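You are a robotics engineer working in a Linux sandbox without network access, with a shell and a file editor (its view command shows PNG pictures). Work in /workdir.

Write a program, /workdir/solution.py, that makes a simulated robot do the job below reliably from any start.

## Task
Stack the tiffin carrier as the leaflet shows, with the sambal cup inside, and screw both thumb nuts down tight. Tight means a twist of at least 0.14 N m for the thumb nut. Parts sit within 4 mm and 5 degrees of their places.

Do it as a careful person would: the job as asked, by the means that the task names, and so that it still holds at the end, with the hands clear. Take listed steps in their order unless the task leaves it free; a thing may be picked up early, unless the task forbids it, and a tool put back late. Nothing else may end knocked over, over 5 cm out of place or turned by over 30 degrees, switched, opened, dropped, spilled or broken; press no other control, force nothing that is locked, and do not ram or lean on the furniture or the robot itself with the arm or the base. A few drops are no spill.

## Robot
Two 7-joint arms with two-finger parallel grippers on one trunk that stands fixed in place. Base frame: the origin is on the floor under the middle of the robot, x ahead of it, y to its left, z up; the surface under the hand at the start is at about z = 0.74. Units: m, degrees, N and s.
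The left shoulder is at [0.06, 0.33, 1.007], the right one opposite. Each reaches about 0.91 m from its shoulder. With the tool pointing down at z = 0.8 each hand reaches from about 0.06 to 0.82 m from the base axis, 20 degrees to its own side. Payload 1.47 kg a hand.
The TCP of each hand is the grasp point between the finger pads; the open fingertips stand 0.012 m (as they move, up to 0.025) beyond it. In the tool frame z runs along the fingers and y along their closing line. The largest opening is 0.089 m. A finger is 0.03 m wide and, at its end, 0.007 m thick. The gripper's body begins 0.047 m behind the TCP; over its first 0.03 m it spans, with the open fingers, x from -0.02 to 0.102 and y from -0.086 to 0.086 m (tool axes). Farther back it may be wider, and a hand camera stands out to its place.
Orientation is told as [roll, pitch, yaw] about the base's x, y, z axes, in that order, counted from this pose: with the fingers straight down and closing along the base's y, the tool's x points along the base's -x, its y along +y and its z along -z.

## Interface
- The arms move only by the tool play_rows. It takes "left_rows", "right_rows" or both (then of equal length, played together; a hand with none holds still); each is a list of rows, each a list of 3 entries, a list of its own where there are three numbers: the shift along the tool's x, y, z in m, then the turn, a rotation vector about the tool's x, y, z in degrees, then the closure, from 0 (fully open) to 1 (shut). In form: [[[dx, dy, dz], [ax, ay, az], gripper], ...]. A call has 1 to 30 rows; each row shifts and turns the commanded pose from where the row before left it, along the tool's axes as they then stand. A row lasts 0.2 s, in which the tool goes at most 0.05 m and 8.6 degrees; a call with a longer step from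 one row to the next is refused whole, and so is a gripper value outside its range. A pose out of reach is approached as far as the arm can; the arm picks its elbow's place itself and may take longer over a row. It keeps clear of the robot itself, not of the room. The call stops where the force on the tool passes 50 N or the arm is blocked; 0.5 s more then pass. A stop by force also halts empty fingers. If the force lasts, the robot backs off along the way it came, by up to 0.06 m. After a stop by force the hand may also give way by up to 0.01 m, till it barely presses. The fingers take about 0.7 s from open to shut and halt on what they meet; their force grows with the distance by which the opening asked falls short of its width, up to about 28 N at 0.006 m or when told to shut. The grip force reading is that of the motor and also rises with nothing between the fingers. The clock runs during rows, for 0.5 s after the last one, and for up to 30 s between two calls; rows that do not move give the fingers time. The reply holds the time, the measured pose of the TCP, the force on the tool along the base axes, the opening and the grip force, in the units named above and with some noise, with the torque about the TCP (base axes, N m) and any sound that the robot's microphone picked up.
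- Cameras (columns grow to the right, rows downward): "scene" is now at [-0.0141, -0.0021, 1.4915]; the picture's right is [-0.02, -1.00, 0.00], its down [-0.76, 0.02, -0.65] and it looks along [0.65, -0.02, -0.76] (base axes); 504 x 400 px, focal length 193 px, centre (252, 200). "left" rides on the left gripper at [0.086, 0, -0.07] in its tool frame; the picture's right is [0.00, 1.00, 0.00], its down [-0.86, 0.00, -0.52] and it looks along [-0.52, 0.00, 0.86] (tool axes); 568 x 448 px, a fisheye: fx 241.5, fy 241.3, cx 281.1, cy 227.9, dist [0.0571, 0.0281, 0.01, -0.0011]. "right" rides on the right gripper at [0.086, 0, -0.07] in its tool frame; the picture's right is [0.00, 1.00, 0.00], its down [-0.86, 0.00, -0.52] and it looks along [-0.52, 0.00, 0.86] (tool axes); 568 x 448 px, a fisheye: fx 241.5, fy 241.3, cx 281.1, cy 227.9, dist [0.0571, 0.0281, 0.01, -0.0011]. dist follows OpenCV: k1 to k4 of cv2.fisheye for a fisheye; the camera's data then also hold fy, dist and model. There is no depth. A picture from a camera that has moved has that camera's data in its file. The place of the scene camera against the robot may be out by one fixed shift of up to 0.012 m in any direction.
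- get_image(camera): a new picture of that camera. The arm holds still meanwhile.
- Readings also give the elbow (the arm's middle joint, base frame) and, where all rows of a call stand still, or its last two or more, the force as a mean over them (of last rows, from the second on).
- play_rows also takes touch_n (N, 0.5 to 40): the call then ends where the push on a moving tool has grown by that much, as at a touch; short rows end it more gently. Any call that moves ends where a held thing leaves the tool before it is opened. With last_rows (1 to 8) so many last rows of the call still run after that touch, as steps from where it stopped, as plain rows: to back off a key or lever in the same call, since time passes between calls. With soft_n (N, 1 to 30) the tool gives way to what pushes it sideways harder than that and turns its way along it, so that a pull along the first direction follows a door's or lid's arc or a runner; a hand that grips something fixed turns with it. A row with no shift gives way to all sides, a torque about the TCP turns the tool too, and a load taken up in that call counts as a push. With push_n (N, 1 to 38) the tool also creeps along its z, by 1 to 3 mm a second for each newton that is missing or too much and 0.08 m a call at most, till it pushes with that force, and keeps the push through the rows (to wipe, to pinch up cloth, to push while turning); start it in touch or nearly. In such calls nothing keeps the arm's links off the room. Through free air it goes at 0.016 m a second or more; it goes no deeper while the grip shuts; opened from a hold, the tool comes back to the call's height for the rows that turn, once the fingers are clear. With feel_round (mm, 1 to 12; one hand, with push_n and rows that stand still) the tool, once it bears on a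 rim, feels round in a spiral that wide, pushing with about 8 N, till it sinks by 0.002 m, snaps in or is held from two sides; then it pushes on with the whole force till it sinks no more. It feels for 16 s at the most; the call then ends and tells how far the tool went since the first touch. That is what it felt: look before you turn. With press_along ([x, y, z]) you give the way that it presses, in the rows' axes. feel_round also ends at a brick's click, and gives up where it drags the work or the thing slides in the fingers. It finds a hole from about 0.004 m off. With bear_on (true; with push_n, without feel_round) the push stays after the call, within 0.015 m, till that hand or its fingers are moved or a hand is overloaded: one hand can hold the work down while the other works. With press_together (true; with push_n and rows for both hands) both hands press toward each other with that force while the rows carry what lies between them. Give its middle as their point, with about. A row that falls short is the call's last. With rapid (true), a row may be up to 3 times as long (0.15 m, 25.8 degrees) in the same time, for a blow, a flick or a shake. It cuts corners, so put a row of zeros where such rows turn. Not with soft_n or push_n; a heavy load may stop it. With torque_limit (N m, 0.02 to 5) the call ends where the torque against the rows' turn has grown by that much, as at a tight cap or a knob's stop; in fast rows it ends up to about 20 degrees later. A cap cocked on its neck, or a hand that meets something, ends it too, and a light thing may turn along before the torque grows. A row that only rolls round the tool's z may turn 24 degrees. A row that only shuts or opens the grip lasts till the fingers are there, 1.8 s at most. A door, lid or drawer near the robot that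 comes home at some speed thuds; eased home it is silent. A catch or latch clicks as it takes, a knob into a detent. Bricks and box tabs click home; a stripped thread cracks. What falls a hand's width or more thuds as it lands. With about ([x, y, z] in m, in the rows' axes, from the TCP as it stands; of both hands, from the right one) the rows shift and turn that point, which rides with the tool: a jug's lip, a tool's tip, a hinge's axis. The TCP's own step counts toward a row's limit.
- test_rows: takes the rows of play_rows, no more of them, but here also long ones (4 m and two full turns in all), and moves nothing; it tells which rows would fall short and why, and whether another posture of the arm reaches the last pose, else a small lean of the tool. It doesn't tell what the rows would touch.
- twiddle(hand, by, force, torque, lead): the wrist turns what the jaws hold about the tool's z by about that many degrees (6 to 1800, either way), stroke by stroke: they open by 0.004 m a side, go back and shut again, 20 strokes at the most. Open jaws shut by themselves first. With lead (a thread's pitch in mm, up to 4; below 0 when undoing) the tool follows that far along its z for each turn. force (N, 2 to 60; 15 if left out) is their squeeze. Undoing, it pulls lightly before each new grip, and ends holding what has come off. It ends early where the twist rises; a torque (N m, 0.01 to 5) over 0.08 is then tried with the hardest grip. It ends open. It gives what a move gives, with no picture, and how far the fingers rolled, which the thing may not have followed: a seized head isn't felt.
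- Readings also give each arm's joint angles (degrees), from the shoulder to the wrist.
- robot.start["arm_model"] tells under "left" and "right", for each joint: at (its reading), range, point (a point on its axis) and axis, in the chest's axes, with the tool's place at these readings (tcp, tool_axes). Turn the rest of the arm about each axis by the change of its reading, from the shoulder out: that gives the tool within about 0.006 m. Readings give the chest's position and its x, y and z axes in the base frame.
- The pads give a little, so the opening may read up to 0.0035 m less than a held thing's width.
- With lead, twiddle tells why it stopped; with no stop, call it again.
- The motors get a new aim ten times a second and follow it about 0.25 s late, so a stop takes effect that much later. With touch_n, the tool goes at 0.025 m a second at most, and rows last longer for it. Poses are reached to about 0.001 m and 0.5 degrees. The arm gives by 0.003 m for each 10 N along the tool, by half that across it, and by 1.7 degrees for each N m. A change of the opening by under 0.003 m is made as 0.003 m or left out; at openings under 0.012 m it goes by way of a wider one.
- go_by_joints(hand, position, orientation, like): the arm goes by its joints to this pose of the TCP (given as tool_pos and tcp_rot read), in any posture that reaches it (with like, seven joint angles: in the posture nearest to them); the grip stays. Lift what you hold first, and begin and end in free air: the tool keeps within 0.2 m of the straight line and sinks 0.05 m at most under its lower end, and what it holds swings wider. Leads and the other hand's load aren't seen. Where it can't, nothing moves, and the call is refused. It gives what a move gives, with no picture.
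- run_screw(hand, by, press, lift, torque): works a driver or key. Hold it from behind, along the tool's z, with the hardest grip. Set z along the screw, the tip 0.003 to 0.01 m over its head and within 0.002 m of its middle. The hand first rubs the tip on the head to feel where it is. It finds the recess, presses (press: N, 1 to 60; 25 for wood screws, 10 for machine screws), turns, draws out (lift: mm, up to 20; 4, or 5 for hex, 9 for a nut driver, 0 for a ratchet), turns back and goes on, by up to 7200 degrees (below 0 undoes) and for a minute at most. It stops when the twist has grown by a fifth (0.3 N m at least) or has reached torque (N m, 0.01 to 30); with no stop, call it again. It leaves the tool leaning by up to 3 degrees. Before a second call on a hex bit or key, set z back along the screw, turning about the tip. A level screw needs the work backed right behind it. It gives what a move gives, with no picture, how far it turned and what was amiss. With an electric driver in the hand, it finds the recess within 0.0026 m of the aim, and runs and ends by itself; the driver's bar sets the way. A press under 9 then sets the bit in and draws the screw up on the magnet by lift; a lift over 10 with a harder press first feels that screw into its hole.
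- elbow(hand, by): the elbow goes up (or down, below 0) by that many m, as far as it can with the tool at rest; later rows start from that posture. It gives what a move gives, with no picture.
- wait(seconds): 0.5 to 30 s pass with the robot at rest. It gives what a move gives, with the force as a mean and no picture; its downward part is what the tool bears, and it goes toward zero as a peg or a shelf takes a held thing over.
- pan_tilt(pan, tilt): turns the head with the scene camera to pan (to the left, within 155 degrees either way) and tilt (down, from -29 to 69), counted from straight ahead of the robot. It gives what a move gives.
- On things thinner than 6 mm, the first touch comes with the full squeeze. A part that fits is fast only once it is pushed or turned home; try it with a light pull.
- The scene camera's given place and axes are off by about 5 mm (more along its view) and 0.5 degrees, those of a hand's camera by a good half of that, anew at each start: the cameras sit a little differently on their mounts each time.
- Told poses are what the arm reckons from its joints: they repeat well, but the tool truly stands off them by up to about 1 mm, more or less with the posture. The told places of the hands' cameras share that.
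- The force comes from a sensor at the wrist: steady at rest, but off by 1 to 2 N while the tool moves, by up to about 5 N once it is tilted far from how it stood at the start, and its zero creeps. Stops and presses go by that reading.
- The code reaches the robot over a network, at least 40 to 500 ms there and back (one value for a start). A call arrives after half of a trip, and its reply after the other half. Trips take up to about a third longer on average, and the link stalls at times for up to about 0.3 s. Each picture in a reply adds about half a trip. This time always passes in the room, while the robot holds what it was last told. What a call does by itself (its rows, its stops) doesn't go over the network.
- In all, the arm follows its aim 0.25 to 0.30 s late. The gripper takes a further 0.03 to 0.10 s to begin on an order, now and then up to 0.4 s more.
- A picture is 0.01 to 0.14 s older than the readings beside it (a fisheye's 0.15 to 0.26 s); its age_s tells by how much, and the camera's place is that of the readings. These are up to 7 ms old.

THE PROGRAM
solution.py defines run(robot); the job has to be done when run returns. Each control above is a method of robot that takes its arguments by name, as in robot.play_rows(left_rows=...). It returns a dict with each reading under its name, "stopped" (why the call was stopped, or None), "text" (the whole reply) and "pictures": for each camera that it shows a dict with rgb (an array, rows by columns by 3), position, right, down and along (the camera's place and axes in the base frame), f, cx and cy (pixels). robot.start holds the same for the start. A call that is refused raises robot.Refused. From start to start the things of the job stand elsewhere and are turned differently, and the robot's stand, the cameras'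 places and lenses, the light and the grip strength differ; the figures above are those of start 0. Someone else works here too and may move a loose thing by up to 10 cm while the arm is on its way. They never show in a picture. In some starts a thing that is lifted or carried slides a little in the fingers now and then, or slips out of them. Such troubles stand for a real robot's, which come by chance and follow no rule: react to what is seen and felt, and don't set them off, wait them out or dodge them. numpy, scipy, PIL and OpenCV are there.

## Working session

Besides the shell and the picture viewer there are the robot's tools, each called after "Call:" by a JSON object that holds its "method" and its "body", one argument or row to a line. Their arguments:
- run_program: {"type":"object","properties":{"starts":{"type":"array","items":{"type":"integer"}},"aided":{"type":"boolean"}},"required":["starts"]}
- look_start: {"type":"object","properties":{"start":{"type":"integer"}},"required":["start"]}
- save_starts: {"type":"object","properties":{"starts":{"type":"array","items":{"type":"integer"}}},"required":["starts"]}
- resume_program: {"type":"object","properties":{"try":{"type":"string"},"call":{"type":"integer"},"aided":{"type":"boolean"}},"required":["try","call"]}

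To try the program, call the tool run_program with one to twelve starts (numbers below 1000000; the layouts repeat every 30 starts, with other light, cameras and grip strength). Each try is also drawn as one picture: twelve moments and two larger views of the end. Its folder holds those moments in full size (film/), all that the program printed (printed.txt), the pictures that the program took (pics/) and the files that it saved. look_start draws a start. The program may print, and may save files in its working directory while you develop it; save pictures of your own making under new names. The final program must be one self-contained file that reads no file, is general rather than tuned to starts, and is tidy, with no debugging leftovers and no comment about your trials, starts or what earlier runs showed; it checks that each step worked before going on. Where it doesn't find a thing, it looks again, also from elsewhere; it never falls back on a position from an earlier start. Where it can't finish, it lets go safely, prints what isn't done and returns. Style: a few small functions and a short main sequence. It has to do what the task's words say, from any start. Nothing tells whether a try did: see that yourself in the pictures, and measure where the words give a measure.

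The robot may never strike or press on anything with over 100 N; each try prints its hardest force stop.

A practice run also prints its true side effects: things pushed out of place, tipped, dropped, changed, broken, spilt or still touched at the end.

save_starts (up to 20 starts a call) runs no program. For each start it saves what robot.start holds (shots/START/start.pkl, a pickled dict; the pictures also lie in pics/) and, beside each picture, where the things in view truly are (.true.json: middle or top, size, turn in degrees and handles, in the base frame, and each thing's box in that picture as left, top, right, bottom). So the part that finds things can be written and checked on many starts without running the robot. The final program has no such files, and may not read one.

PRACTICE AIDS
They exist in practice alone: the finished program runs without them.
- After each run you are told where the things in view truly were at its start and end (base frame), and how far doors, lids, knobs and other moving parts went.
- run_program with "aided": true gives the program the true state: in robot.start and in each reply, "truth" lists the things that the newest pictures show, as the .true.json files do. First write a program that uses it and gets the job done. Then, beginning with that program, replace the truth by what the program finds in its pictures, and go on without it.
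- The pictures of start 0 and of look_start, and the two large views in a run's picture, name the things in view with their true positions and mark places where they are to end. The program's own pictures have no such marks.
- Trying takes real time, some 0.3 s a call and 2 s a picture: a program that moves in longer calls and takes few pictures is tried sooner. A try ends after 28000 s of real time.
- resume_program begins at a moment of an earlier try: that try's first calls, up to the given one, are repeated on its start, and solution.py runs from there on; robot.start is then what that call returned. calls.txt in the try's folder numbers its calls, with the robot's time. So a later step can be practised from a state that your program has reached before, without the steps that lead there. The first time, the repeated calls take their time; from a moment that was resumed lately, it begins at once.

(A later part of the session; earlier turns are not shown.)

```bash
cd /workdir && wc -l src/*.py && cat src/a_geometry.py src/b_vision.py
```

```text
  289 src/a_geometry.py
  162 src/b_vision.py
  119 src/c_arm.py
  184 src/d_find.py
  255 src/e_task.py
 1009 total
"""Stack the tiffin carrier as its leaflet shows and screw both thumb nuts tight.

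Each part is found by fitting the edges of its shape to the hand cameras' pictures.
It is measured again in the fingers and then lowered on to its place by touch.
Lengths are in m, angles in degrees, and poses are 4 x 4 matrices in the base frame.
"""
import itertools

import cv2
import numpy as np
from scipy import fft, ndimage
from scipy.spatial.transform import Rotation

TABLE = 0.740
CRUISE = TABLE + 0.285
ROD_X = 0.078
TRAY_HALF = (0.150, 0.135)
TRAY_FLOOR = 0.004
FULL_OPENING = 0.0887


# ---------------------------------------------------------------- poses

def shift(x=0.0, y=0.0, z=0.0):
    pose = np.eye(4)
    pose[:3, 3] = x, y, z
    return pose


def spin(x=0.0, y=0.0, z=0.0):
    pose = np.eye(4)
    pose[:3, :3] = Rotation.from_rotvec([x, y, z], degrees=True).as_matrix()
    return pose


def nudge(step):
    """The pose of a shift (three numbers) and a rotation vector (three more)."""
    return shift(*step[:3]) @ spin(*step[3:])


def step_between(a, b):
    """The shift and rotation vector, in a's axes, that lead from a to b."""
    rel = np.linalg.inv(a) @ b
    return np.r_[rel[:3, 3], Rotation.from_matrix(rel[:3, :3]).as_rotvec(degrees=True)]


def raised(pose, by):
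    return shift(z=by) @ pose


def upright(pose, z):
    return shift(*pose[:2, 3], z) @ spin(z=heading(pose))


def carry(pose, points):
    return points @ pose[:3, :3].T + pose[:3, 3]


def heading(pose):
    return np.degrees(np.arctan2(-pose[0, 1], pose[1, 1]))


def tilt(pose):
    return np.degrees(np.arccos(min(1.0, abs(pose[2, 2]))))


def apart(a, b):
    return np.hypot(*(a[:2, 3] - b[:2, 3]))


def unit(vectors):
    return vectors / (np.linalg.norm(vectors, axis=-1, keepdims=True) + 1e-12)


def spin_about(pose, yaw):
    """The pose turned on the spot, about the upright."""
    return shift(*pose[:3, 3]) @ spin(z=yaw) @ shift(*-pose[:3, 3]) @ pose


def wrap(angle, period=360.0):
    return (angle + period / 2) % period - period / 2


DOWN = spin(y=180)
CAMERA = shift(0.086, 0, -0.07) @ spin(y=-31) @ spin(z=90)


# ---------------------------------------------------------------- shapes
# An edge is a row of short strokes (n x 2 x 3). A shape gives two lists of edges for an eye
# in its own axes: those with a dark side, which lies to their left, and those of any contrast.

def circle(radius, z, x=0.0):
    count = int(np.clip(2 * np.pi * radius / 0.002, 16, 90))
    angle = np.linspace(0, 2 * np.pi, count, endpoint=False)[:, None] + [-0.01, 0.01]
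    return np.stack([x + radius * np.cos(angle), radius * np.sin(angle), z + 0 * angle], -1)


def line(a, b, spacing=0.003):
    a, b = np.array(a), np.array(b)
    count = max(2, round(np.linalg.norm(b - a) / spacing))
    along = (np.arange(count)[:, None] + [0.45, 0.55]) / count
    return a + along[..., None] * (b - a)


def outline(radius, near_z, far_z, eye):
    """A circle whose side towards the eye lies at another height than the rest."""
    edge = circle(radius, far_z)
    middle = edge.mean(1)[:, :2]
    edge[((eye[:2] - middle) * middle).sum(1) > 0, :, 2] = near_z
    return edge


def rounded(half_x, half_y, radius, z):
    """A rectangle with round corners."""
    x, y, corners = half_x - radius, half_y - radius, circle(radius, z)[1::3]
    sides = [line((s * x, s * half_y, z), (-s * x, s * half_y, z), 0.005) for s in (1, -1)]
    sides += [line((s * half_x, -s * y, z), (s * half_x, s * y, z), 0.005) for s in (1, -1)]
    return np.concatenate(sides + [corners + np.sign(corners[:, :1]) * [x, y, 0]])


def flanks(a, b, radius, eye, spacing=0.003):
    """The two silhouettes of a round bar."""
    axis = line(a, b, spacing)
    along = unit(np.subtract(b, a))
    out = eye - a - np.dot(eye - a, along) * along
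    rise = radius / max(np.linalg.norm(out), 1.01 * radius)
    out = unit(out)
    side = np.cross(along, out) * np.sqrt(1 - rise ** 2)
    return np.concatenate([axis + radius * (rise * out + side), axis[:, ::-1] + radius * (rise * out - side)])


def frame_edges(eye):
    plain = [circle(0.066, 0.011), circle(0.058, 0.011)]
    for s in (1, -1):
        x = s * ROD_X
        plain += [line((s * 0.09, -0.011, 0.0035), (s * 0.09, 0.011, 0.0035)),
                  flanks((x, 0, 0.02), (x, 0, 0.178), 0.0039, eye, 0.004),
                  flanks((x, 0, 0.194), (x, 0, 0.211), 0.0027, eye, 0.001)]
        plain += [line((s * 0.069, y, 0.0035), (s * 0.089, y, 0.0035)) for y in (0.0115, -0.0115)]
    return [], plain


def tin_edges(eye):
    dark = [outline(0.0624, 0.0558, 0.058, eye), outline(0.0589, 0.058, 0.0554, eye)[:, ::-1]]
    plain = []
    for s in (1, -1):
        ring = circle(0.0098, 0.0536, s * ROD_X)
        plain += [ring[abs(ring[:, 0, 0]) > 0.0705], circle(0.0051, 0.0536, s * ROD_X)]
        plain += [line((s * 0.064, y, 0.0536), (s * 0.069, y, 0.0536), 0.002) for y in (0.0052, -0.0052)]
    return dark, plain


def cup_edges(eye):
    return [], [circle(0.026, 0.034), circle(0.0229, 0.034)]


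def lid_edges(eye):
    return [outline(0.0623, 0.007, 0.0095, eye), outline(0.0249, 0.020, 0.0317, eye)], []


def handle_edges(eye):
    dark = [flanks((-0.025, 0, 0.0426), (0.025, 0, 0.0426), 0.0083, eye, 0.0012)]
    plain = []
    for s in (1, -1):
        plain += [circle(0.004, 0.0043, s * ROD_X),
                  line((s * 0.0908, -0.012, 0.0043), (s * 0.0908, 0.012, 0.0043), 0.002),
                  line((-0.09, s * 0.0128, 0.0043), (0.09, s * 0.0128, 0.0043), 0.005),
                  flanks((s * 0.036, 0, 0.012), (s * 0.036, 0, 0.032), 0.0039, eye)]
    return dark, plain


def nut_edges(eye):
    return [outline(0.0138, 0.0055, 0.016, eye), circle(0.0031, 0.016),
            flanks((0, 0, 0.007), (0, 0, 0.015), 0.0138, eye, 0.002)], []


def tray_edges(eye):
    x, y = TRAY_HALF
    return [rounded(x, y, 0.017, 0.013)[:, ::-1], rounded(x - 0.003, y - 0.003, 0.014, 0.013)], []


def box(low, high):
    """A convex solid, as planes (normal, offset) that are negative inside."""
    return np.c_[np.r_[np.eye(3), -np.eye(3)], np.r_[np.negative(high), low]]


def drum(radius, low, high, x=0.0):
    angle = np.linspace(0, 2 * np.pi, 24, endpoint=False)
    wall = np.c_[np.cos(angle), np.sin(angle), 0 * angle, -radius - x * np.cos(angle)]
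    return np.r_[wall, [[0, 0, 1, -high], [0, 0, -1, low]]]


def fingertips(opening):
    """How far the fingertips stand beyond the TCP."""
    return 0.055 * np.sqrt(1 - (opening / 0.11 - 0.155) ** 2) - 0.030


def gripper_solids(opening):
    tip, half = fingertips(opening), opening / 2
    solids = [box((-0.04, -0.1, -0.15), (0.04, 0.1, -0.040))]
    for mirror in ([1, 1, 1, 1], [1, -1, 1, 1]):
        solids += [box((-0.017, half, tip - 0.045), (0.017, half + 0.015, tip + 0.002)) * mirror,
                   box((-0.019, half - 0.003, -0.06), (0.019, half + 0.028, tip - 0.036)) * mirror,
                   box((-0.019, half - 0.02, -0.06), (0.019, half + 0.06, tip - 0.052)) * mirror]
    return solids


def hand_solids(opening):
    """The room that the hand needs for a grip: gripper, camera and the gap between the fingers."""
    return gripper_solids(opening) + [box((0.04, -0.025, -0.13), (0.105, 0.025, -0.045)),
                                      box((-0.017, -opening / 2, 0), (0.017, opening / 2, fingertips(opening) + 0.002))]


def moved(solids, pose):
    return [planes @ np.linalg.inv(pose) for planes in solids]


def distance(solids, points):
    """Roughly the least distance between the solids and the points; negative where they overlap."""
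    return min(((points @ planes[:, :3].T + planes[:, 3]).max(1).min() for planes in solids), default=1.0)


class Shape:
    """Edges and solids about the middle of a thing's foot; x runs from rod to rod. The fingers hold
    it across width, along its y, with their tips at one of the holds."""

    def __init__(self, edges, solids, radius, is_round, width, holds):
        self.edge_lists, self.solids, self.radius, self.is_round = edges, solids, radius, is_round
        self.width, self.holds = width, holds
        self.turns = [spin(z=yaw) for yaw in range(0, 360, 30 if is_round else 180)]

    def edges(self, eye=(0, 1e-6, 100.0)):
        """All strokes, and for each whether its left side is dark."""
        dark, plain = self.edge_lists(np.array(eye))
        strokes = np.concatenate(dark + plain)
        return strokes, np.arange(len(strokes)) < sum(map(len, dark))

    def points(self):
        return self.edges()[0][:, 0]


def pair(radius, low, high):
    return [drum(radius, low, high, x) for x in (ROD_X, -ROD_X)]


FRAME = Shape(frame_edges, [drum(0.065, 0, 0.010), *pair(0.002, 0, 0.212)], 0.09, False,
              0.008, [shift(ROD_X, 0, 0.155) @ spin(z=yaw) for yaw in (90, -90)])
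TIN = Shape(tin_edges, [drum(0.0615, 0, 0.055), *pair(0.0105, 0.041, 0.0533)], 0.088, False,
            0.0064, [shift(0, y, 0.028) for y in (0.0605, -0.0605)])
CUP = Shape(cup_edges, [drum(0.024, 0, 0.033)], 0.026, True, 0.0516, [shift(z=0.020)])
LID = Shape(lid_edges, [drum(0.061, 0, 0.0065), drum(0.05, 0, 0.014), drum(0.024, 0, 0.031)], 0.0625, True,
            0.0497, [shift(z=0.021)])
HANDLE = Shape(handle_edges, [box((-0.092, -0.014, 0), (0.092, 0.014, 0.004)),
                              box((-0.04, -0.0058, 0.0368), (0.04, 0.0058, 0.0484))], 0.091, False,
               0.0167, [shift(z=0.026)])
NUT = Shape(nut_edges, [drum(0.0132, 0.006, 0.0155)], 0.014, True,
            0.028, [shift(x, 0, z) for z in (0.005, 0.0115) for x in (0, 0.005, -0.005)])
TRAY = Shape(tray_edges, [], 0.2, False, 0, [])


class Thing:
    """In the frame's axes, seat is where it belongs and entry the height from which it is lowered there."""

    def __init__(self, name, shape, seat=(0, 0, 0), entry=0.0):
        self.name, self.shape, self.seat, self.entry = name, shape, np.array(seat), entry
        self.pose = None

    def solids(self):
        return moved(self.shape.solids, self.pose)

    def points(self):
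        return carry(self.pose, self.shape.points())

    def overlaps(self, other):
        gap = min(distance(self.solids(), other.points()), distance(other.solids(), self.points()))
        return gap < -0.005 or self.shape is other.shape and apart(self.pose, other.pose) < self.shape.radius


def assembly(parts):
    """The shape of the frame with these parts in their seats."""
    def edges(eye):
        dark, plain = frame_edges(eye)
        for part in parts:
            more_dark, more_plain = part.shape.edge_lists(eye - part.seat)
            dark, plain = dark + [e + part.seat for e in more_dark], plain + [e + part.seat for e in more_plain]
        return dark, plain

    solids = FRAME.solids + [planes for part in parts for planes in moved(part.shape.solids, shift(*part.seat))]
    return Shape(edges, solids, FRAME.radius, False, FRAME.width, FRAME.holds)

# ---------------------------------------------------------------- seeing

def sample(image, spots):
    flat = spots.reshape(-1, spots.shape[-2], 2).astype(np.float32)
    return cv2.remap(image, flat, None, cv2.INTER_LINEAR).reshape(spots.shape[:-1] + image.shape[2:])


def grain(image):
    """For each pixel a complex number: twice the angle of its edge's normal, sized 0 to 1 by clearness."""
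    across, down = (cv2.Sobel(image, -1, *order) / 8 for order in ((1, 0), (0, 1)))
    doubled = ((across + 1j * down) ** 2).sum(2)
    energy = (across ** 2 + down ** 2).sum(2)
    floor = 4 + 3 * np.percentile(energy[energy > 0], 30) if energy.any() else 1
    return ndimage.gaussian_filter(doubled, 0.8) / (ndimage.gaussian_filter(energy, 0.8) + floor)


class View:
    """A picture of a hand's fisheye camera; mount is the correction of the camera's told place."""

    def __init__(self, picture, tool, opening, mount):
        self.picture, self.told, self.mount = picture, tool @ CAMERA, mount
        self.blockers = moved(gripper_solids(opening), tool)
        self.image = cv2.GaussianBlur(picture["rgb"].astype(np.float32), (0, 0), 0.7)
        self.grain = grain(self.image)

    def camera(self):
        return self.told @ nudge(self.mount)

    def project(self, points, camera=None):
        lens = self.picture
        x, y, z = np.moveaxis(carry(np.linalg.inv(self.camera() if camera is None else camera), points), -1, 0)
        radius = np.hypot(x, y) + 1e-12
        angle = np.minimum(np.arctan2(radius, z), 1.6)
        scale = angle * np.polyval([*lens["dist"][::-1], 1], angle ** 2) / radius
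        return np.stack([lens["f"] * scale * x + lens["cx"], lens["fy"] * scale * y + lens["cy"]], -1)

    def shows(self, points, solids=()):
        """Which of the points lie in the picture with nothing in front of them."""
        spots, (rows, columns) = self.project(points), self.image.shape[:2]
        off = abs(spots - [columns / 2, rows / 2])
        seen = (off < [columns / 2 - 5, rows / 2 - 5]).all(-1) & (np.hypot(off[..., 0], off[..., 1]) < 0.48 * columns)
        for planes in [*self.blockers, *solids]:
            here, there = points @ planes[:, :3].T + planes[:, 3], planes @ self.camera()[:, 3]
            crossing = here / np.where(here == there, 1e-12, here - there)
            enters = np.where(here >= there, crossing, 0).max(-1, initial=0)
            leaves = np.where(here < there, crossing, 1).min(-1, initial=1)
            seen &= enters >= leaves
        return seen

    def edges_of(self, shape, pose, solids):
        """The shape's visible strokes, their dark flags, their pixels and their unit normals."""
        eye = (np.linalg.inv(pose) @ self.camera())[:3, 3]
        strokes, dark = shape.edges(eye)
        end_on = abs((unit(strokes[:, 1] - strokes[:, 0]) * unit(strokes[:, 0] - eye)).sum(1)) > 0.99
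        seen = self.shows(carry(pose, strokes.mean(1)), moved(shape.solids, pose) + list(solids)) & ~end_on
        ends = self.project(carry(pose, strokes[seen]))
        normals = unit(ends[:, 1] - ends[:, 0])[:, ::-1] * [-1, 1]
        return strokes[seen].mean(1), dark[seen], ends.mean(1), normals

    def snap(self, spots, normals, dark, width):
        """How far along its normal each spot's best edge lies, and how much to trust it."""
        steps = np.arange(-width - 1.5, width + 1.6, 0.5)
        beside = np.arange(-1, 2)[:, None, None, None] * (normals[:, ::-1] * [-1, 1])[:, None]
        profile = sample(self.image, spots[:, None] + steps[:, None] * normals[:, None] + beside).mean(0)
        slope = profile[:, 2:] - profile[:, :-2]
        strength = np.where(dark[:, None], slope.sum(2) / 3 ** 0.5, np.linalg.norm(slope, axis=2))
        before, at, after = strength[:, :-2], strength[:, 1:-1], strength[:, 2:]
        peaks = np.where((at >= before) & (at >= after) & (at > 3), at, 0)
        best = np.arange(len(spots)), np.argmax(np.sqrt(peaks) * np.exp(-(steps[2:-2] / width) ** 2), 1)
        bend = np.minimum(before[best] - 2 * at[best] + after[best], -1e-6)
        offset = steps[2:-2][best[1]] + np.clip((before[best] - after[best]) / bend / 4, -0.25, 0.25)
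        return offset, peaks[best] ** 2 / (peaks[best] ** 2 + 80)

    def colours(self, points, solids):
        return sample(self.image, self.project(points)[None])[0, self.shows(points, solids)]

    def plan(self, centre, z, cells, cell):
        """The points of a square patch of the level plane z, and the picture's colours there."""
        offsets = (np.arange(cells) - cells // 2) * cell
        points = np.stack(np.broadcast_arrays(centre[0] + offsets, centre[1] + offsets[:, None], z), -1)
        return points, sample(self.image, self.project(points))


def fit(shape, pose, views, spread, widths=(6, 4, 3, 2, 1.5), solids=(), mount_spread=(0,) * 6):
    """The pose that lays the shape's edges on those of the views. spread says how far it may be out,
    as a step in its own axes. With mount_spread the views' shared mount is corrected too."""
    spread = np.r_[spread, mount_spread].astype(float)
    free, amount = np.flatnonzero(spread), np.zeros(12)
    mount, first_mount = views[0].mount, views[0].mount.copy()
    for width in widths:
        found = []
        for view in views:
            points, dark, spots, normals = view.edges_of(shape, pose @ nudge(amount[:6] * spread[:6]), solids)
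            if len(points):
                offset, trust = view.snap(spots, normals, dark, width)
                found.append((view, points, spots + offset[:, None] * normals, normals, trust))
        if not found:
            break

        def misses(values):
            body, camera = pose @ nudge(values[:6]), nudge(first_mount + values[6:])
            return np.concatenate([((view.project(carry(body, points), view.told @ camera) - aims) * normals).sum(1)
                                   for view, points, aims, normals, _ in found])

        miss = misses(amount * spread)
        slopes = np.stack([misses((amount + 1e-3 * np.eye(12)[i]) * spread) - miss for i in free], 1) / 1e-3
        trust, change = np.concatenate([entry[4] for entry in found]), np.zeros(len(free))
        for _ in range(4):
            weighted = slopes.T * trust / (1 + (3 * (miss + slopes @ change) / width) ** 2) / (width / 1.5) ** 2
            change = -np.linalg.solve(weighted @ slopes + np.eye(len(free)), weighted @ miss + amount[free])
        amount[free] += change
        mount[:] = first_mount + amount[6:] * spread[6:]
    return pose @ nudge(amount[:6] * spread[:6])


def match(shape, pose, views, solids=()):
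    """How well the views show the shape at this pose: near 1 for a clear fit, near 0 for none."""
    marks = []
    for view in views:
        _, dark, spots, normals = view.edges_of(shape, pose, solids)
        if len(spots):
            column, row = np.round(spots).astype(int).T
            agree = (view.grain[row, column] * (normals @ [1, -1j]) ** 2).real
            offset, trust = view.snap(spots, normals, dark, 2)
            marks.extend(np.where((abs(offset) < 1.2) & (trust > 0), agree, np.minimum(agree, 0)))
    return sum(marks) / max(len(marks), 40)


def best_fit(shape, starts, views, spread, widths=(12, 9, 6, 4, 3, 2, 1.5), solids=()):
    """The score and pose of the best of the fits from several starts."""
    poses = [fit(shape, start, views, spread, widths, solids) for start in starts]
    return max(((match(shape, pose, views, solids), pose) for pose in poses), key=lambda entry: entry[0],
               default=(0, None))


def candidates(shape, view, centre, reach, z, count, cell=0.0015):
    """The upright poses at height z, within reach of centre, where the shape's level edges fit best."""
    strokes, _ = shape.edges()
    strokes = strokes[abs(strokes[:, 0, 2] - strokes[:, 1, 2]) < 1e-9]
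    heights = np.round(strokes[:, 0, 2] / 0.006)
    cells = fft.next_fast_len(int(2 * (reach + shape.radius) / cell))
    layers = []
    for height in np.unique(heights):
        points, colours = view.plan(centre, z + strokes[heights == height, 0, 2].mean(), cells, cell)
        seen = cv2.resize(view.shows(points[::4, ::4]).astype(np.float32), (cells, cells))
        layers.append((strokes[heights == height] @ [1, 1j, 0] / cell, fft.fft2(grain(colours) * seen)))
    yaws = [0] if shape.is_round else np.arange(0, 180, 3)
    scores = []
    for yaw in yaws:
        spectrum = 0
        for ends, layer in layers:
            ends = ends * np.exp(1j * np.radians(yaw))
            middle, along = np.round(ends.mean(1)), ends[:, 1] - ends[:, 0]
            stencil = np.zeros((cells, cells), np.complex64)
            np.add.at(stencil, (middle.imag.astype(int), middle.real.astype(int)), -(along / abs(along)) ** 2)
            spectrum = spectrum + layer * fft.fft2(stencil).conj()
        scores.append(fft.ifft2(spectrum).real)
    best = np.max(scores, 0) * (abs(points[..., :2] - centre).max(-1) < reach)
    tops = np.argwhere((best == ndimage.maximum_filter(best, 15)) & (best > 0.2 * len(strokes)))
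    tops = sorted(map(tuple, tops), key=lambda top: -best[top])[:count]
    return [shift(*points[top][:2], z) @ spin(z=yaws[np.argmax([s[top] for s in scores])]) for top in tops]
```

```bash
cd /workdir && cat src/c_arm.py src/d_find.py
```

```text
# ---------------------------------------------------------------- moving

class Failed(Exception):
    """A step that did not work."""


class Arm:
    def __init__(self, robot, side):
        self.robot, self.side, self.reading = robot, side, robot.start
        self.sign = 1 if side == "left" else -1
        self.shoulder = np.array([0.06, 0.33 * self.sign, 1.007])
        self.mount, self.closure, self.load = np.zeros(6), 0.0, None

    def read(self, name):
        return np.array(self.reading[f"{self.side}_{name}"])

    def pose(self):
        pose = shift(*self.read("tool_pos"))
        pose[:3, :3] = Rotation.from_euler("xyz", self.read("tcp_rot"), degrees=True).as_matrix()
        return pose @ DOWN

    def wrist(self, pose):
        return carry(pose, np.array([0, 0, -0.2468])) - self.shoulder

    def bearing(self, pose):
        return np.degrees(np.arctan2(*self.wrist(pose)[1::-1]))

    def twist(self, pose):
        """How far the last joint stands from its middle, where the camera is on the far side."""
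        return wrap(heading(pose) - self.bearing(pose) - 180)

    def slack(self, pose):
        """How much farther the arm could reach."""
        x, y, z = self.wrist(pose)
        return 0.649 - np.hypot(np.hypot(x, y) - 0.076, z)

    def within_reach(self, pose):
        while self.slack(pose) < 0.004:
            pose = spin(z=self.bearing(pose)) @ shift(x=-0.003) @ spin(z=-self.bearing(pose)) @ pose
        return pose

    def over(self, point, twist=0):
        """The pose with the fingers straight down at this point."""
        return shift(*point) @ spin(z=self.bearing(shift(*point) @ DOWN) + 180 + twist) @ DOWN

    def play(self, steps, **options):
        """Plays the steps as rows and tells whether they all ran."""
        rows = [[list(step[:3]), list(step[3:]), self.closure] for step in np.array(steps, float).tolist()]
        for first in range(0, len(rows), 30):
            self.reading = self.robot.play_rows(**{f"{self.side}_rows": rows[first:first + 30]}, **options)
            if self.reading["stopped"]:
                return False
        return True

    def go(self, goal, stride=0.04, **options):
        """A straight move that turns the way round which the last joint has room for."""
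        start = self.pose()
        turn = wrap(heading(goal) - heading(start))
        ahead = self.sign * self.read("joint angles")[6] + turn - self.bearing(goal) + self.bearing(start)
        turn += 360 * round((self.twist(goal) - ahead) / 360)
        way, lean = goal[:3, 3] - start[:3, 3], step_between(spin(z=turn) @ start, goal)[3:]
        count = int(max(np.linalg.norm(way) / stride, (abs(turn) + np.linalg.norm(lean)) / 8)) + 1
        poses = [spin(z=turn * t) @ start @ spin(*lean * t) for t in np.linspace(0, 1, count + 1)]
        for index, pose in enumerate(poses):
            pose[:3, 3] = start[:3, 3] + way * index / count
        return self.play([step_between(a, b) for a, b in zip(poses, poses[1:])], **options)

    def move(self, goal):
        if not self.go(goal):
            raise Failed(self.reading["stopped"])

    def swing(self, goal):
        """A move by the joints that ends with the elbow up and a little inward, away from the walls."""
        like = [-self.sign * self.bearing(goal), 20, 40, 80, 0, 80, self.sign * self.twist(goal)]
        orientation = Rotation.from_matrix((goal @ DOWN)[:3, :3]).as_euler("xyz", degrees=True)
        try:
            self.reading = self.robot.go_by_joints(hand=self.side, position=goal[:3, 3].tolist(),
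                                                   orientation=orientation.tolist(), like=list(map(float, like)))
        except self.robot.Refused:
            return self.move(goal)
        if self.reading["stopped"]:
            raise Failed(self.reading["stopped"])

    def travel(self, goal):
        """Up, across at a height that clears the carrier, and down."""
        below = CRUISE - self.pose()[2, 3]
        if below > (0.02 if self.load is None else 0.003):
            self.move(self.within_reach(raised(self.pose(), below)))
        below = max(0, CRUISE - goal[2, 3])
        (self.swing if self.load is None else self.move)(self.within_reach(raised(goal, below)))
        if below > 0.001:
            self.move(self.within_reach(goal))

    def feel_down(self, goal):
        """Moves slowly towards goal and tells whether something was touched on the way."""
        return not self.go(goal, stride=0.005, touch_n=4)

    def rest(self):
        self.reading = self.robot.wait(seconds=0.5)

    def settle(self, goal):
        """Moves, then takes out what is left, in the whole millimetres and half degrees that the arm goes by."""
        self.move(goal)
        self.rest()
        now = self.pose()
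        way = np.round(goal[:3, 3] - now[:3, 3], 3)
        turn = np.round(2 * now[:3, :3] @ step_between(now, goal)[3:]) / 2
        if way.any() or turn.any():
            self.play([np.r_[way @ now[:3, :3], turn @ now[:3, :3]]])

    def grip(self, opening):
        self.closure = float(np.clip(1 - opening / FULL_OPENING, 0, 1))
        self.play([np.zeros(6)])

    def look(self):
        self.rest()
        picture = self.robot.get_image(camera=self.side)["pictures"][self.side]
        return View(picture, self.pose(), self.read("opening"), self.mount)

# ---------------------------------------------------------------- finding

CLEAR, FAINT = 0.42, 0.28
LOOKOUTS = [(0.54, 0.20), (0.62, 0.10), (0.48, 0.26), (0.62, 0.25)]
ROUGH = (6, 4, 3, 2, 1.5)


class Bench:
    """The arms, the things, and the parts that are on the frame so far."""

    def __init__(self, robot):
        self.arms = [Arm(robot, "left"), Arm(robot, "right")]
        self.frame = Thing("frame", FRAME)
        self.trays = [Thing("tray", TRAY), Thing("tray", TRAY)]
        self.parts = [Thing("green tin", TIN, (0, 0, 0.005), 0.178),
                      Thing("yellow tin", TIN, (0, 0, 0.057), 0.178),
                      Thing("red tin", TIN, (0, 0, 0.109), 0.178),
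                      Thing("sambal cup", CUP, (0, 0, 0.117), 0.175),
                      Thing("lid", LID, (0, 0, 0.161), 0.185),
                      Thing("handle", HANDLE, (0, 0, 0.1927), 0.220)]
        self.nuts = [Thing("first thumb nut", NUT, (ROD_X, 0, 0.204), 0.219),
                     Thing("second thumb nut", NUT, (-ROD_X, 0, 0.204), 0.219)]
        self.stacked, self.measured_by, self.lookouts = [], None, itertools.cycle(LOOKOUTS)

    def loose(self):
        return [part for part in self.parts + self.nuts if part not in self.stacked]

    def others(self, thing):
        things = [self.frame] + self.trays + self.loose()
        return [other for other in things if other is not thing and other.pose is not None]

    def solids_round(self, thing):
        return [planes for other in self.others(thing) for planes in other.solids()]

    def seat(self, part):
        return self.frame.pose @ shift(*part.seat)

    def arm_for(self, thing):
        return self.arms[int(thing.pose[1, 3] < self.frame.pose[1, 3])]

    def make_way(self, arm):
        """Parks the other arm beside the frame."""
        lane = 0 if self.frame.pose is None else self.frame.pose[1, 3]
        for other in self.arms:
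            _, y, z = other.pose()[:3, 3]
            if other is not arm and ((y - lane) * other.sign < 0.28 or z < CRUISE - 0.01):
                other.travel(other.over((0.48, lane + 0.30 * other.sign, CRUISE + 0.025)))


def standing(shape):
    """How far out a first guess at a standing thing's pose may be."""
    return [0.004, 0.004, 0.002, 0, 0, 0 if shape.is_round else 3]


def sightings(shape, view, centre):
    """The scores and poses of all that looks like the shape standing on the table."""
    for start in candidates(shape, view, centre, 0.33, TABLE + 0.002, 7):
        score, pose = best_fit(shape, [start], [view], standing(shape), ROUGH)
        yield score * min(1, view.shows(carry(pose, shape.points())).mean() / 0.8), shape, pose


def allot(bench, things, seen, least):
    """Gives the clearest sightings to the things, the large ones first, so that no two overlap."""
    for thing in things:
        thing.pose = None
    for score, shape, pose in sorted(seen, key=lambda entry: (entry[1].radius > 0.05, entry[0]), reverse=True):
        thing = next((thing for thing in things if thing.shape is shape and thing.pose is None), None)
        if thing and score > least:
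            thing.pose = pose
            if any(thing.overlaps(other) for other in bench.others(thing)):
                thing.pose = None


def wall_hue(bench, tin, views):
    """The hue of a tin's wall, in which the most colourful spots count most."""
    wall = np.concatenate([circle(0.0618, z)[:, 0] for z in (0.02, 0.028, 0.036, 0.044)])
    colours = np.concatenate([view.colours(carry(tin.pose, wall), bench.solids_round(None)) for view in views])
    tints = colours @ np.exp(2j * np.pi * np.arange(3) / 3) / (colours.max(1) + 1)
    return np.angle((tints * abs(tints) ** 2).sum(), deg=True)


def search(bench, wanted):
    """Looks down with both hands, from one place after another, until the things and the trays are found."""
    things, views, seen, before = wanted + bench.trays, [], [], bench.frame.pose
    for least in np.linspace(CLEAR + 0.08, CLEAR - 0.04, len(LOOKOUTS)):
        x, y = next(bench.lookouts)
        for arm in bench.arms:
            bench.make_way(arm)
            arm.travel(arm.over((x, y * arm.sign, TABLE + 0.41)) @ spin(y=22) @ shift(*-CAMERA[:3, 3]))
            views.append(arm.look())
            for shape in {thing.shape for thing in things}:
                seen += sightings(shape, views[-1], (0.62, 0.2 * arm.sign))
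        allot(bench, things, seen, least)
        if all(thing.pose is not None for thing in things):
            break
    missing = [thing.name for thing in wanted if thing.pose is None]
    if missing:
        raise Failed("cannot find the " + ", ".join(missing))
    if before is not None and abs(wrap(heading(bench.frame.pose) - heading(before))) > 90:
        bench.frame.pose = bench.frame.pose @ spin(z=180)
    tins = [thing for thing in wanted if thing.shape is TIN]
    greenest_first = sorted(tins, key=lambda tin: -wall_hue(bench, tin, views))
    for tin, pose in zip(tins, [tin.pose for tin in greenest_first]):
        tin.pose = pose


def recognise(bench, thing, view, reach=0.02, least=CLEAR):
    """Corrects the pose of a standing thing from the view; it has to show near where it was."""
    shape = thing.shape
    starts = candidates(shape, view, thing.pose[:2, 3], reach, TABLE + 0.002, 3)
    score, pose = best_fit(shape, starts, [view], standing(shape), ROUGH, bench.solids_round(thing))
    if score < least:
        raise Failed(f"the {thing.name} is not where it was seen")
    turn = 0 if shape.is_round else wrap(heading(pose) - heading(thing.pose), 180)
    thing.pose = shift(*pose[:3, 3]) @ spin(z=heading(thing.pose) + turn)


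def stand_on_ground(bench, part, view):
    """Measures the nearest tray, and the part again at the height of what it stands on."""
    trays = [tray for tray in bench.trays if tray.pose is not None]
    if not trays:
        return
    tray = min(trays, key=lambda tray: apart(tray.pose, part.pose))
    tray.pose = fit(TRAY, upright(tray.pose, TABLE), [view], [0.004, 0.004, 0, 0, 0, 1], (9, 6, 4, 3, 2),
                    bench.solids_round(tray))
    inside = (abs(step_between(tray.pose, part.pose)[:2]) < TRAY_HALF).all()
    pose = upright(part.pose, TABLE + TRAY_FLOOR * inside)
    if part.shape.is_round:
        pose = spin_about(pose, wrap(heading(tray.pose) - heading(pose), 30))
    part.pose = fit(part.shape, pose, [view], np.multiply(standing(part.shape), [1, 1, 0, 0, 0, 1]), ROUGH,
                    bench.solids_round(part))


def look_round(bench, arm, twists):
    bench.make_way(arm)
    if abs(twists[-1] - arm.twist(arm.pose())) < abs(twists[0] - arm.twist(arm.pose())):
        twists = twists[::-1]
    views = []
    for twist in twists:
        pose = arm.within_reach(arm.over((*bench.frame.pose[:2, 3], TABLE + 0.27), twist))
        (arm.move if views else arm.travel)(pose)
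        views.append(arm.look())
    return views


def calibrate(bench, arm):
    """Works out how the camera really sits on the hand, from three views of the frame."""
    frame, views, places = bench.frame, look_round(bench, arm, (-90, 0, 90)), []
    for view in views:
        recognise(bench, frame, view, 0.04, FAINT)
        places.append(fit(FRAME, frame.pose, [view], [0.005, 0.005, 0.006, 0, 0, 3])[:3, 3] - [0, 0, TABLE])
    causes = np.concatenate([np.c_[np.eye(3)[:, :2], -view.camera()[:3, :3]] for view in views])
    x, y, *offset = np.linalg.lstsq(causes, np.concatenate(places), rcond=None)[0]
    arm.mount[:3] += offset
    frame.pose = fit(FRAME, shift(x, y, TABLE) @ spin(z=heading(frame.pose)), views,
                     [0.004, 0.004, 0.0005, 0, 0, 2], (10, 8, 6, 5, 4, 3, 2, 1.5), mount_spread=[0.003] * 3 + [0.5] * 3)
    if match(FRAME, frame.pose, views) < CLEAR:
        arm.mount[:] = 0
        raise Failed("the views of the frame do not agree")
    bench.measured_by = arm


def inspect(bench, arm, parts):
    """Measures the carrier, as a whole and then by its rods; the last of the parts may be missing."""
    frame, views, bench.measured_by = bench.frame, look_round(bench, arm, (-45, 45)), None
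    starts = [upright(frame.pose, TABLE) @ spin(z=yaw) for yaw in (0, -5, 5, -10, 10)]
    score, pose = max((best_fit(assembly(some), starts, views, [0.005, 0.005, 0, 0, 0, 3]) for some in (parts, parts[:-1])),
                      key=lambda entry: entry[0])
    if score < FAINT:
        raise Failed("the carrier is not where it was seen")
    solids = moved(assembly(parts).solids, pose)
    frame.pose, bench.measured_by = fit(FRAME, pose, views, [0.001, 0.001, 0, 0, 0, 0.7], (3, 2, 1.5, 1.5), solids), arm
    return views


def check_seated(bench, arm, part):
    """Counts the part as stacked if it shows in its seat."""
    parts = bench.stacked + [part] * (part not in bench.stacked)
    views, seat = inspect(bench, arm, parts), bench.seat(part)
    score, pose = best_fit(part.shape, [seat], views, [0.003, 0.003, 0.004, 2, 2, 0 if part.shape.is_round else 2], ROUGH)
    if score < CLEAR or np.linalg.norm(step_between(seat, pose)[:3]) > 0.004 or tilt(pose) > 4:
        raise Failed(f"the {part.name} does not sit in its place")
    part.pose, bench.stacked, bench.frame.shape = pose, parts, assembly(parts)
```

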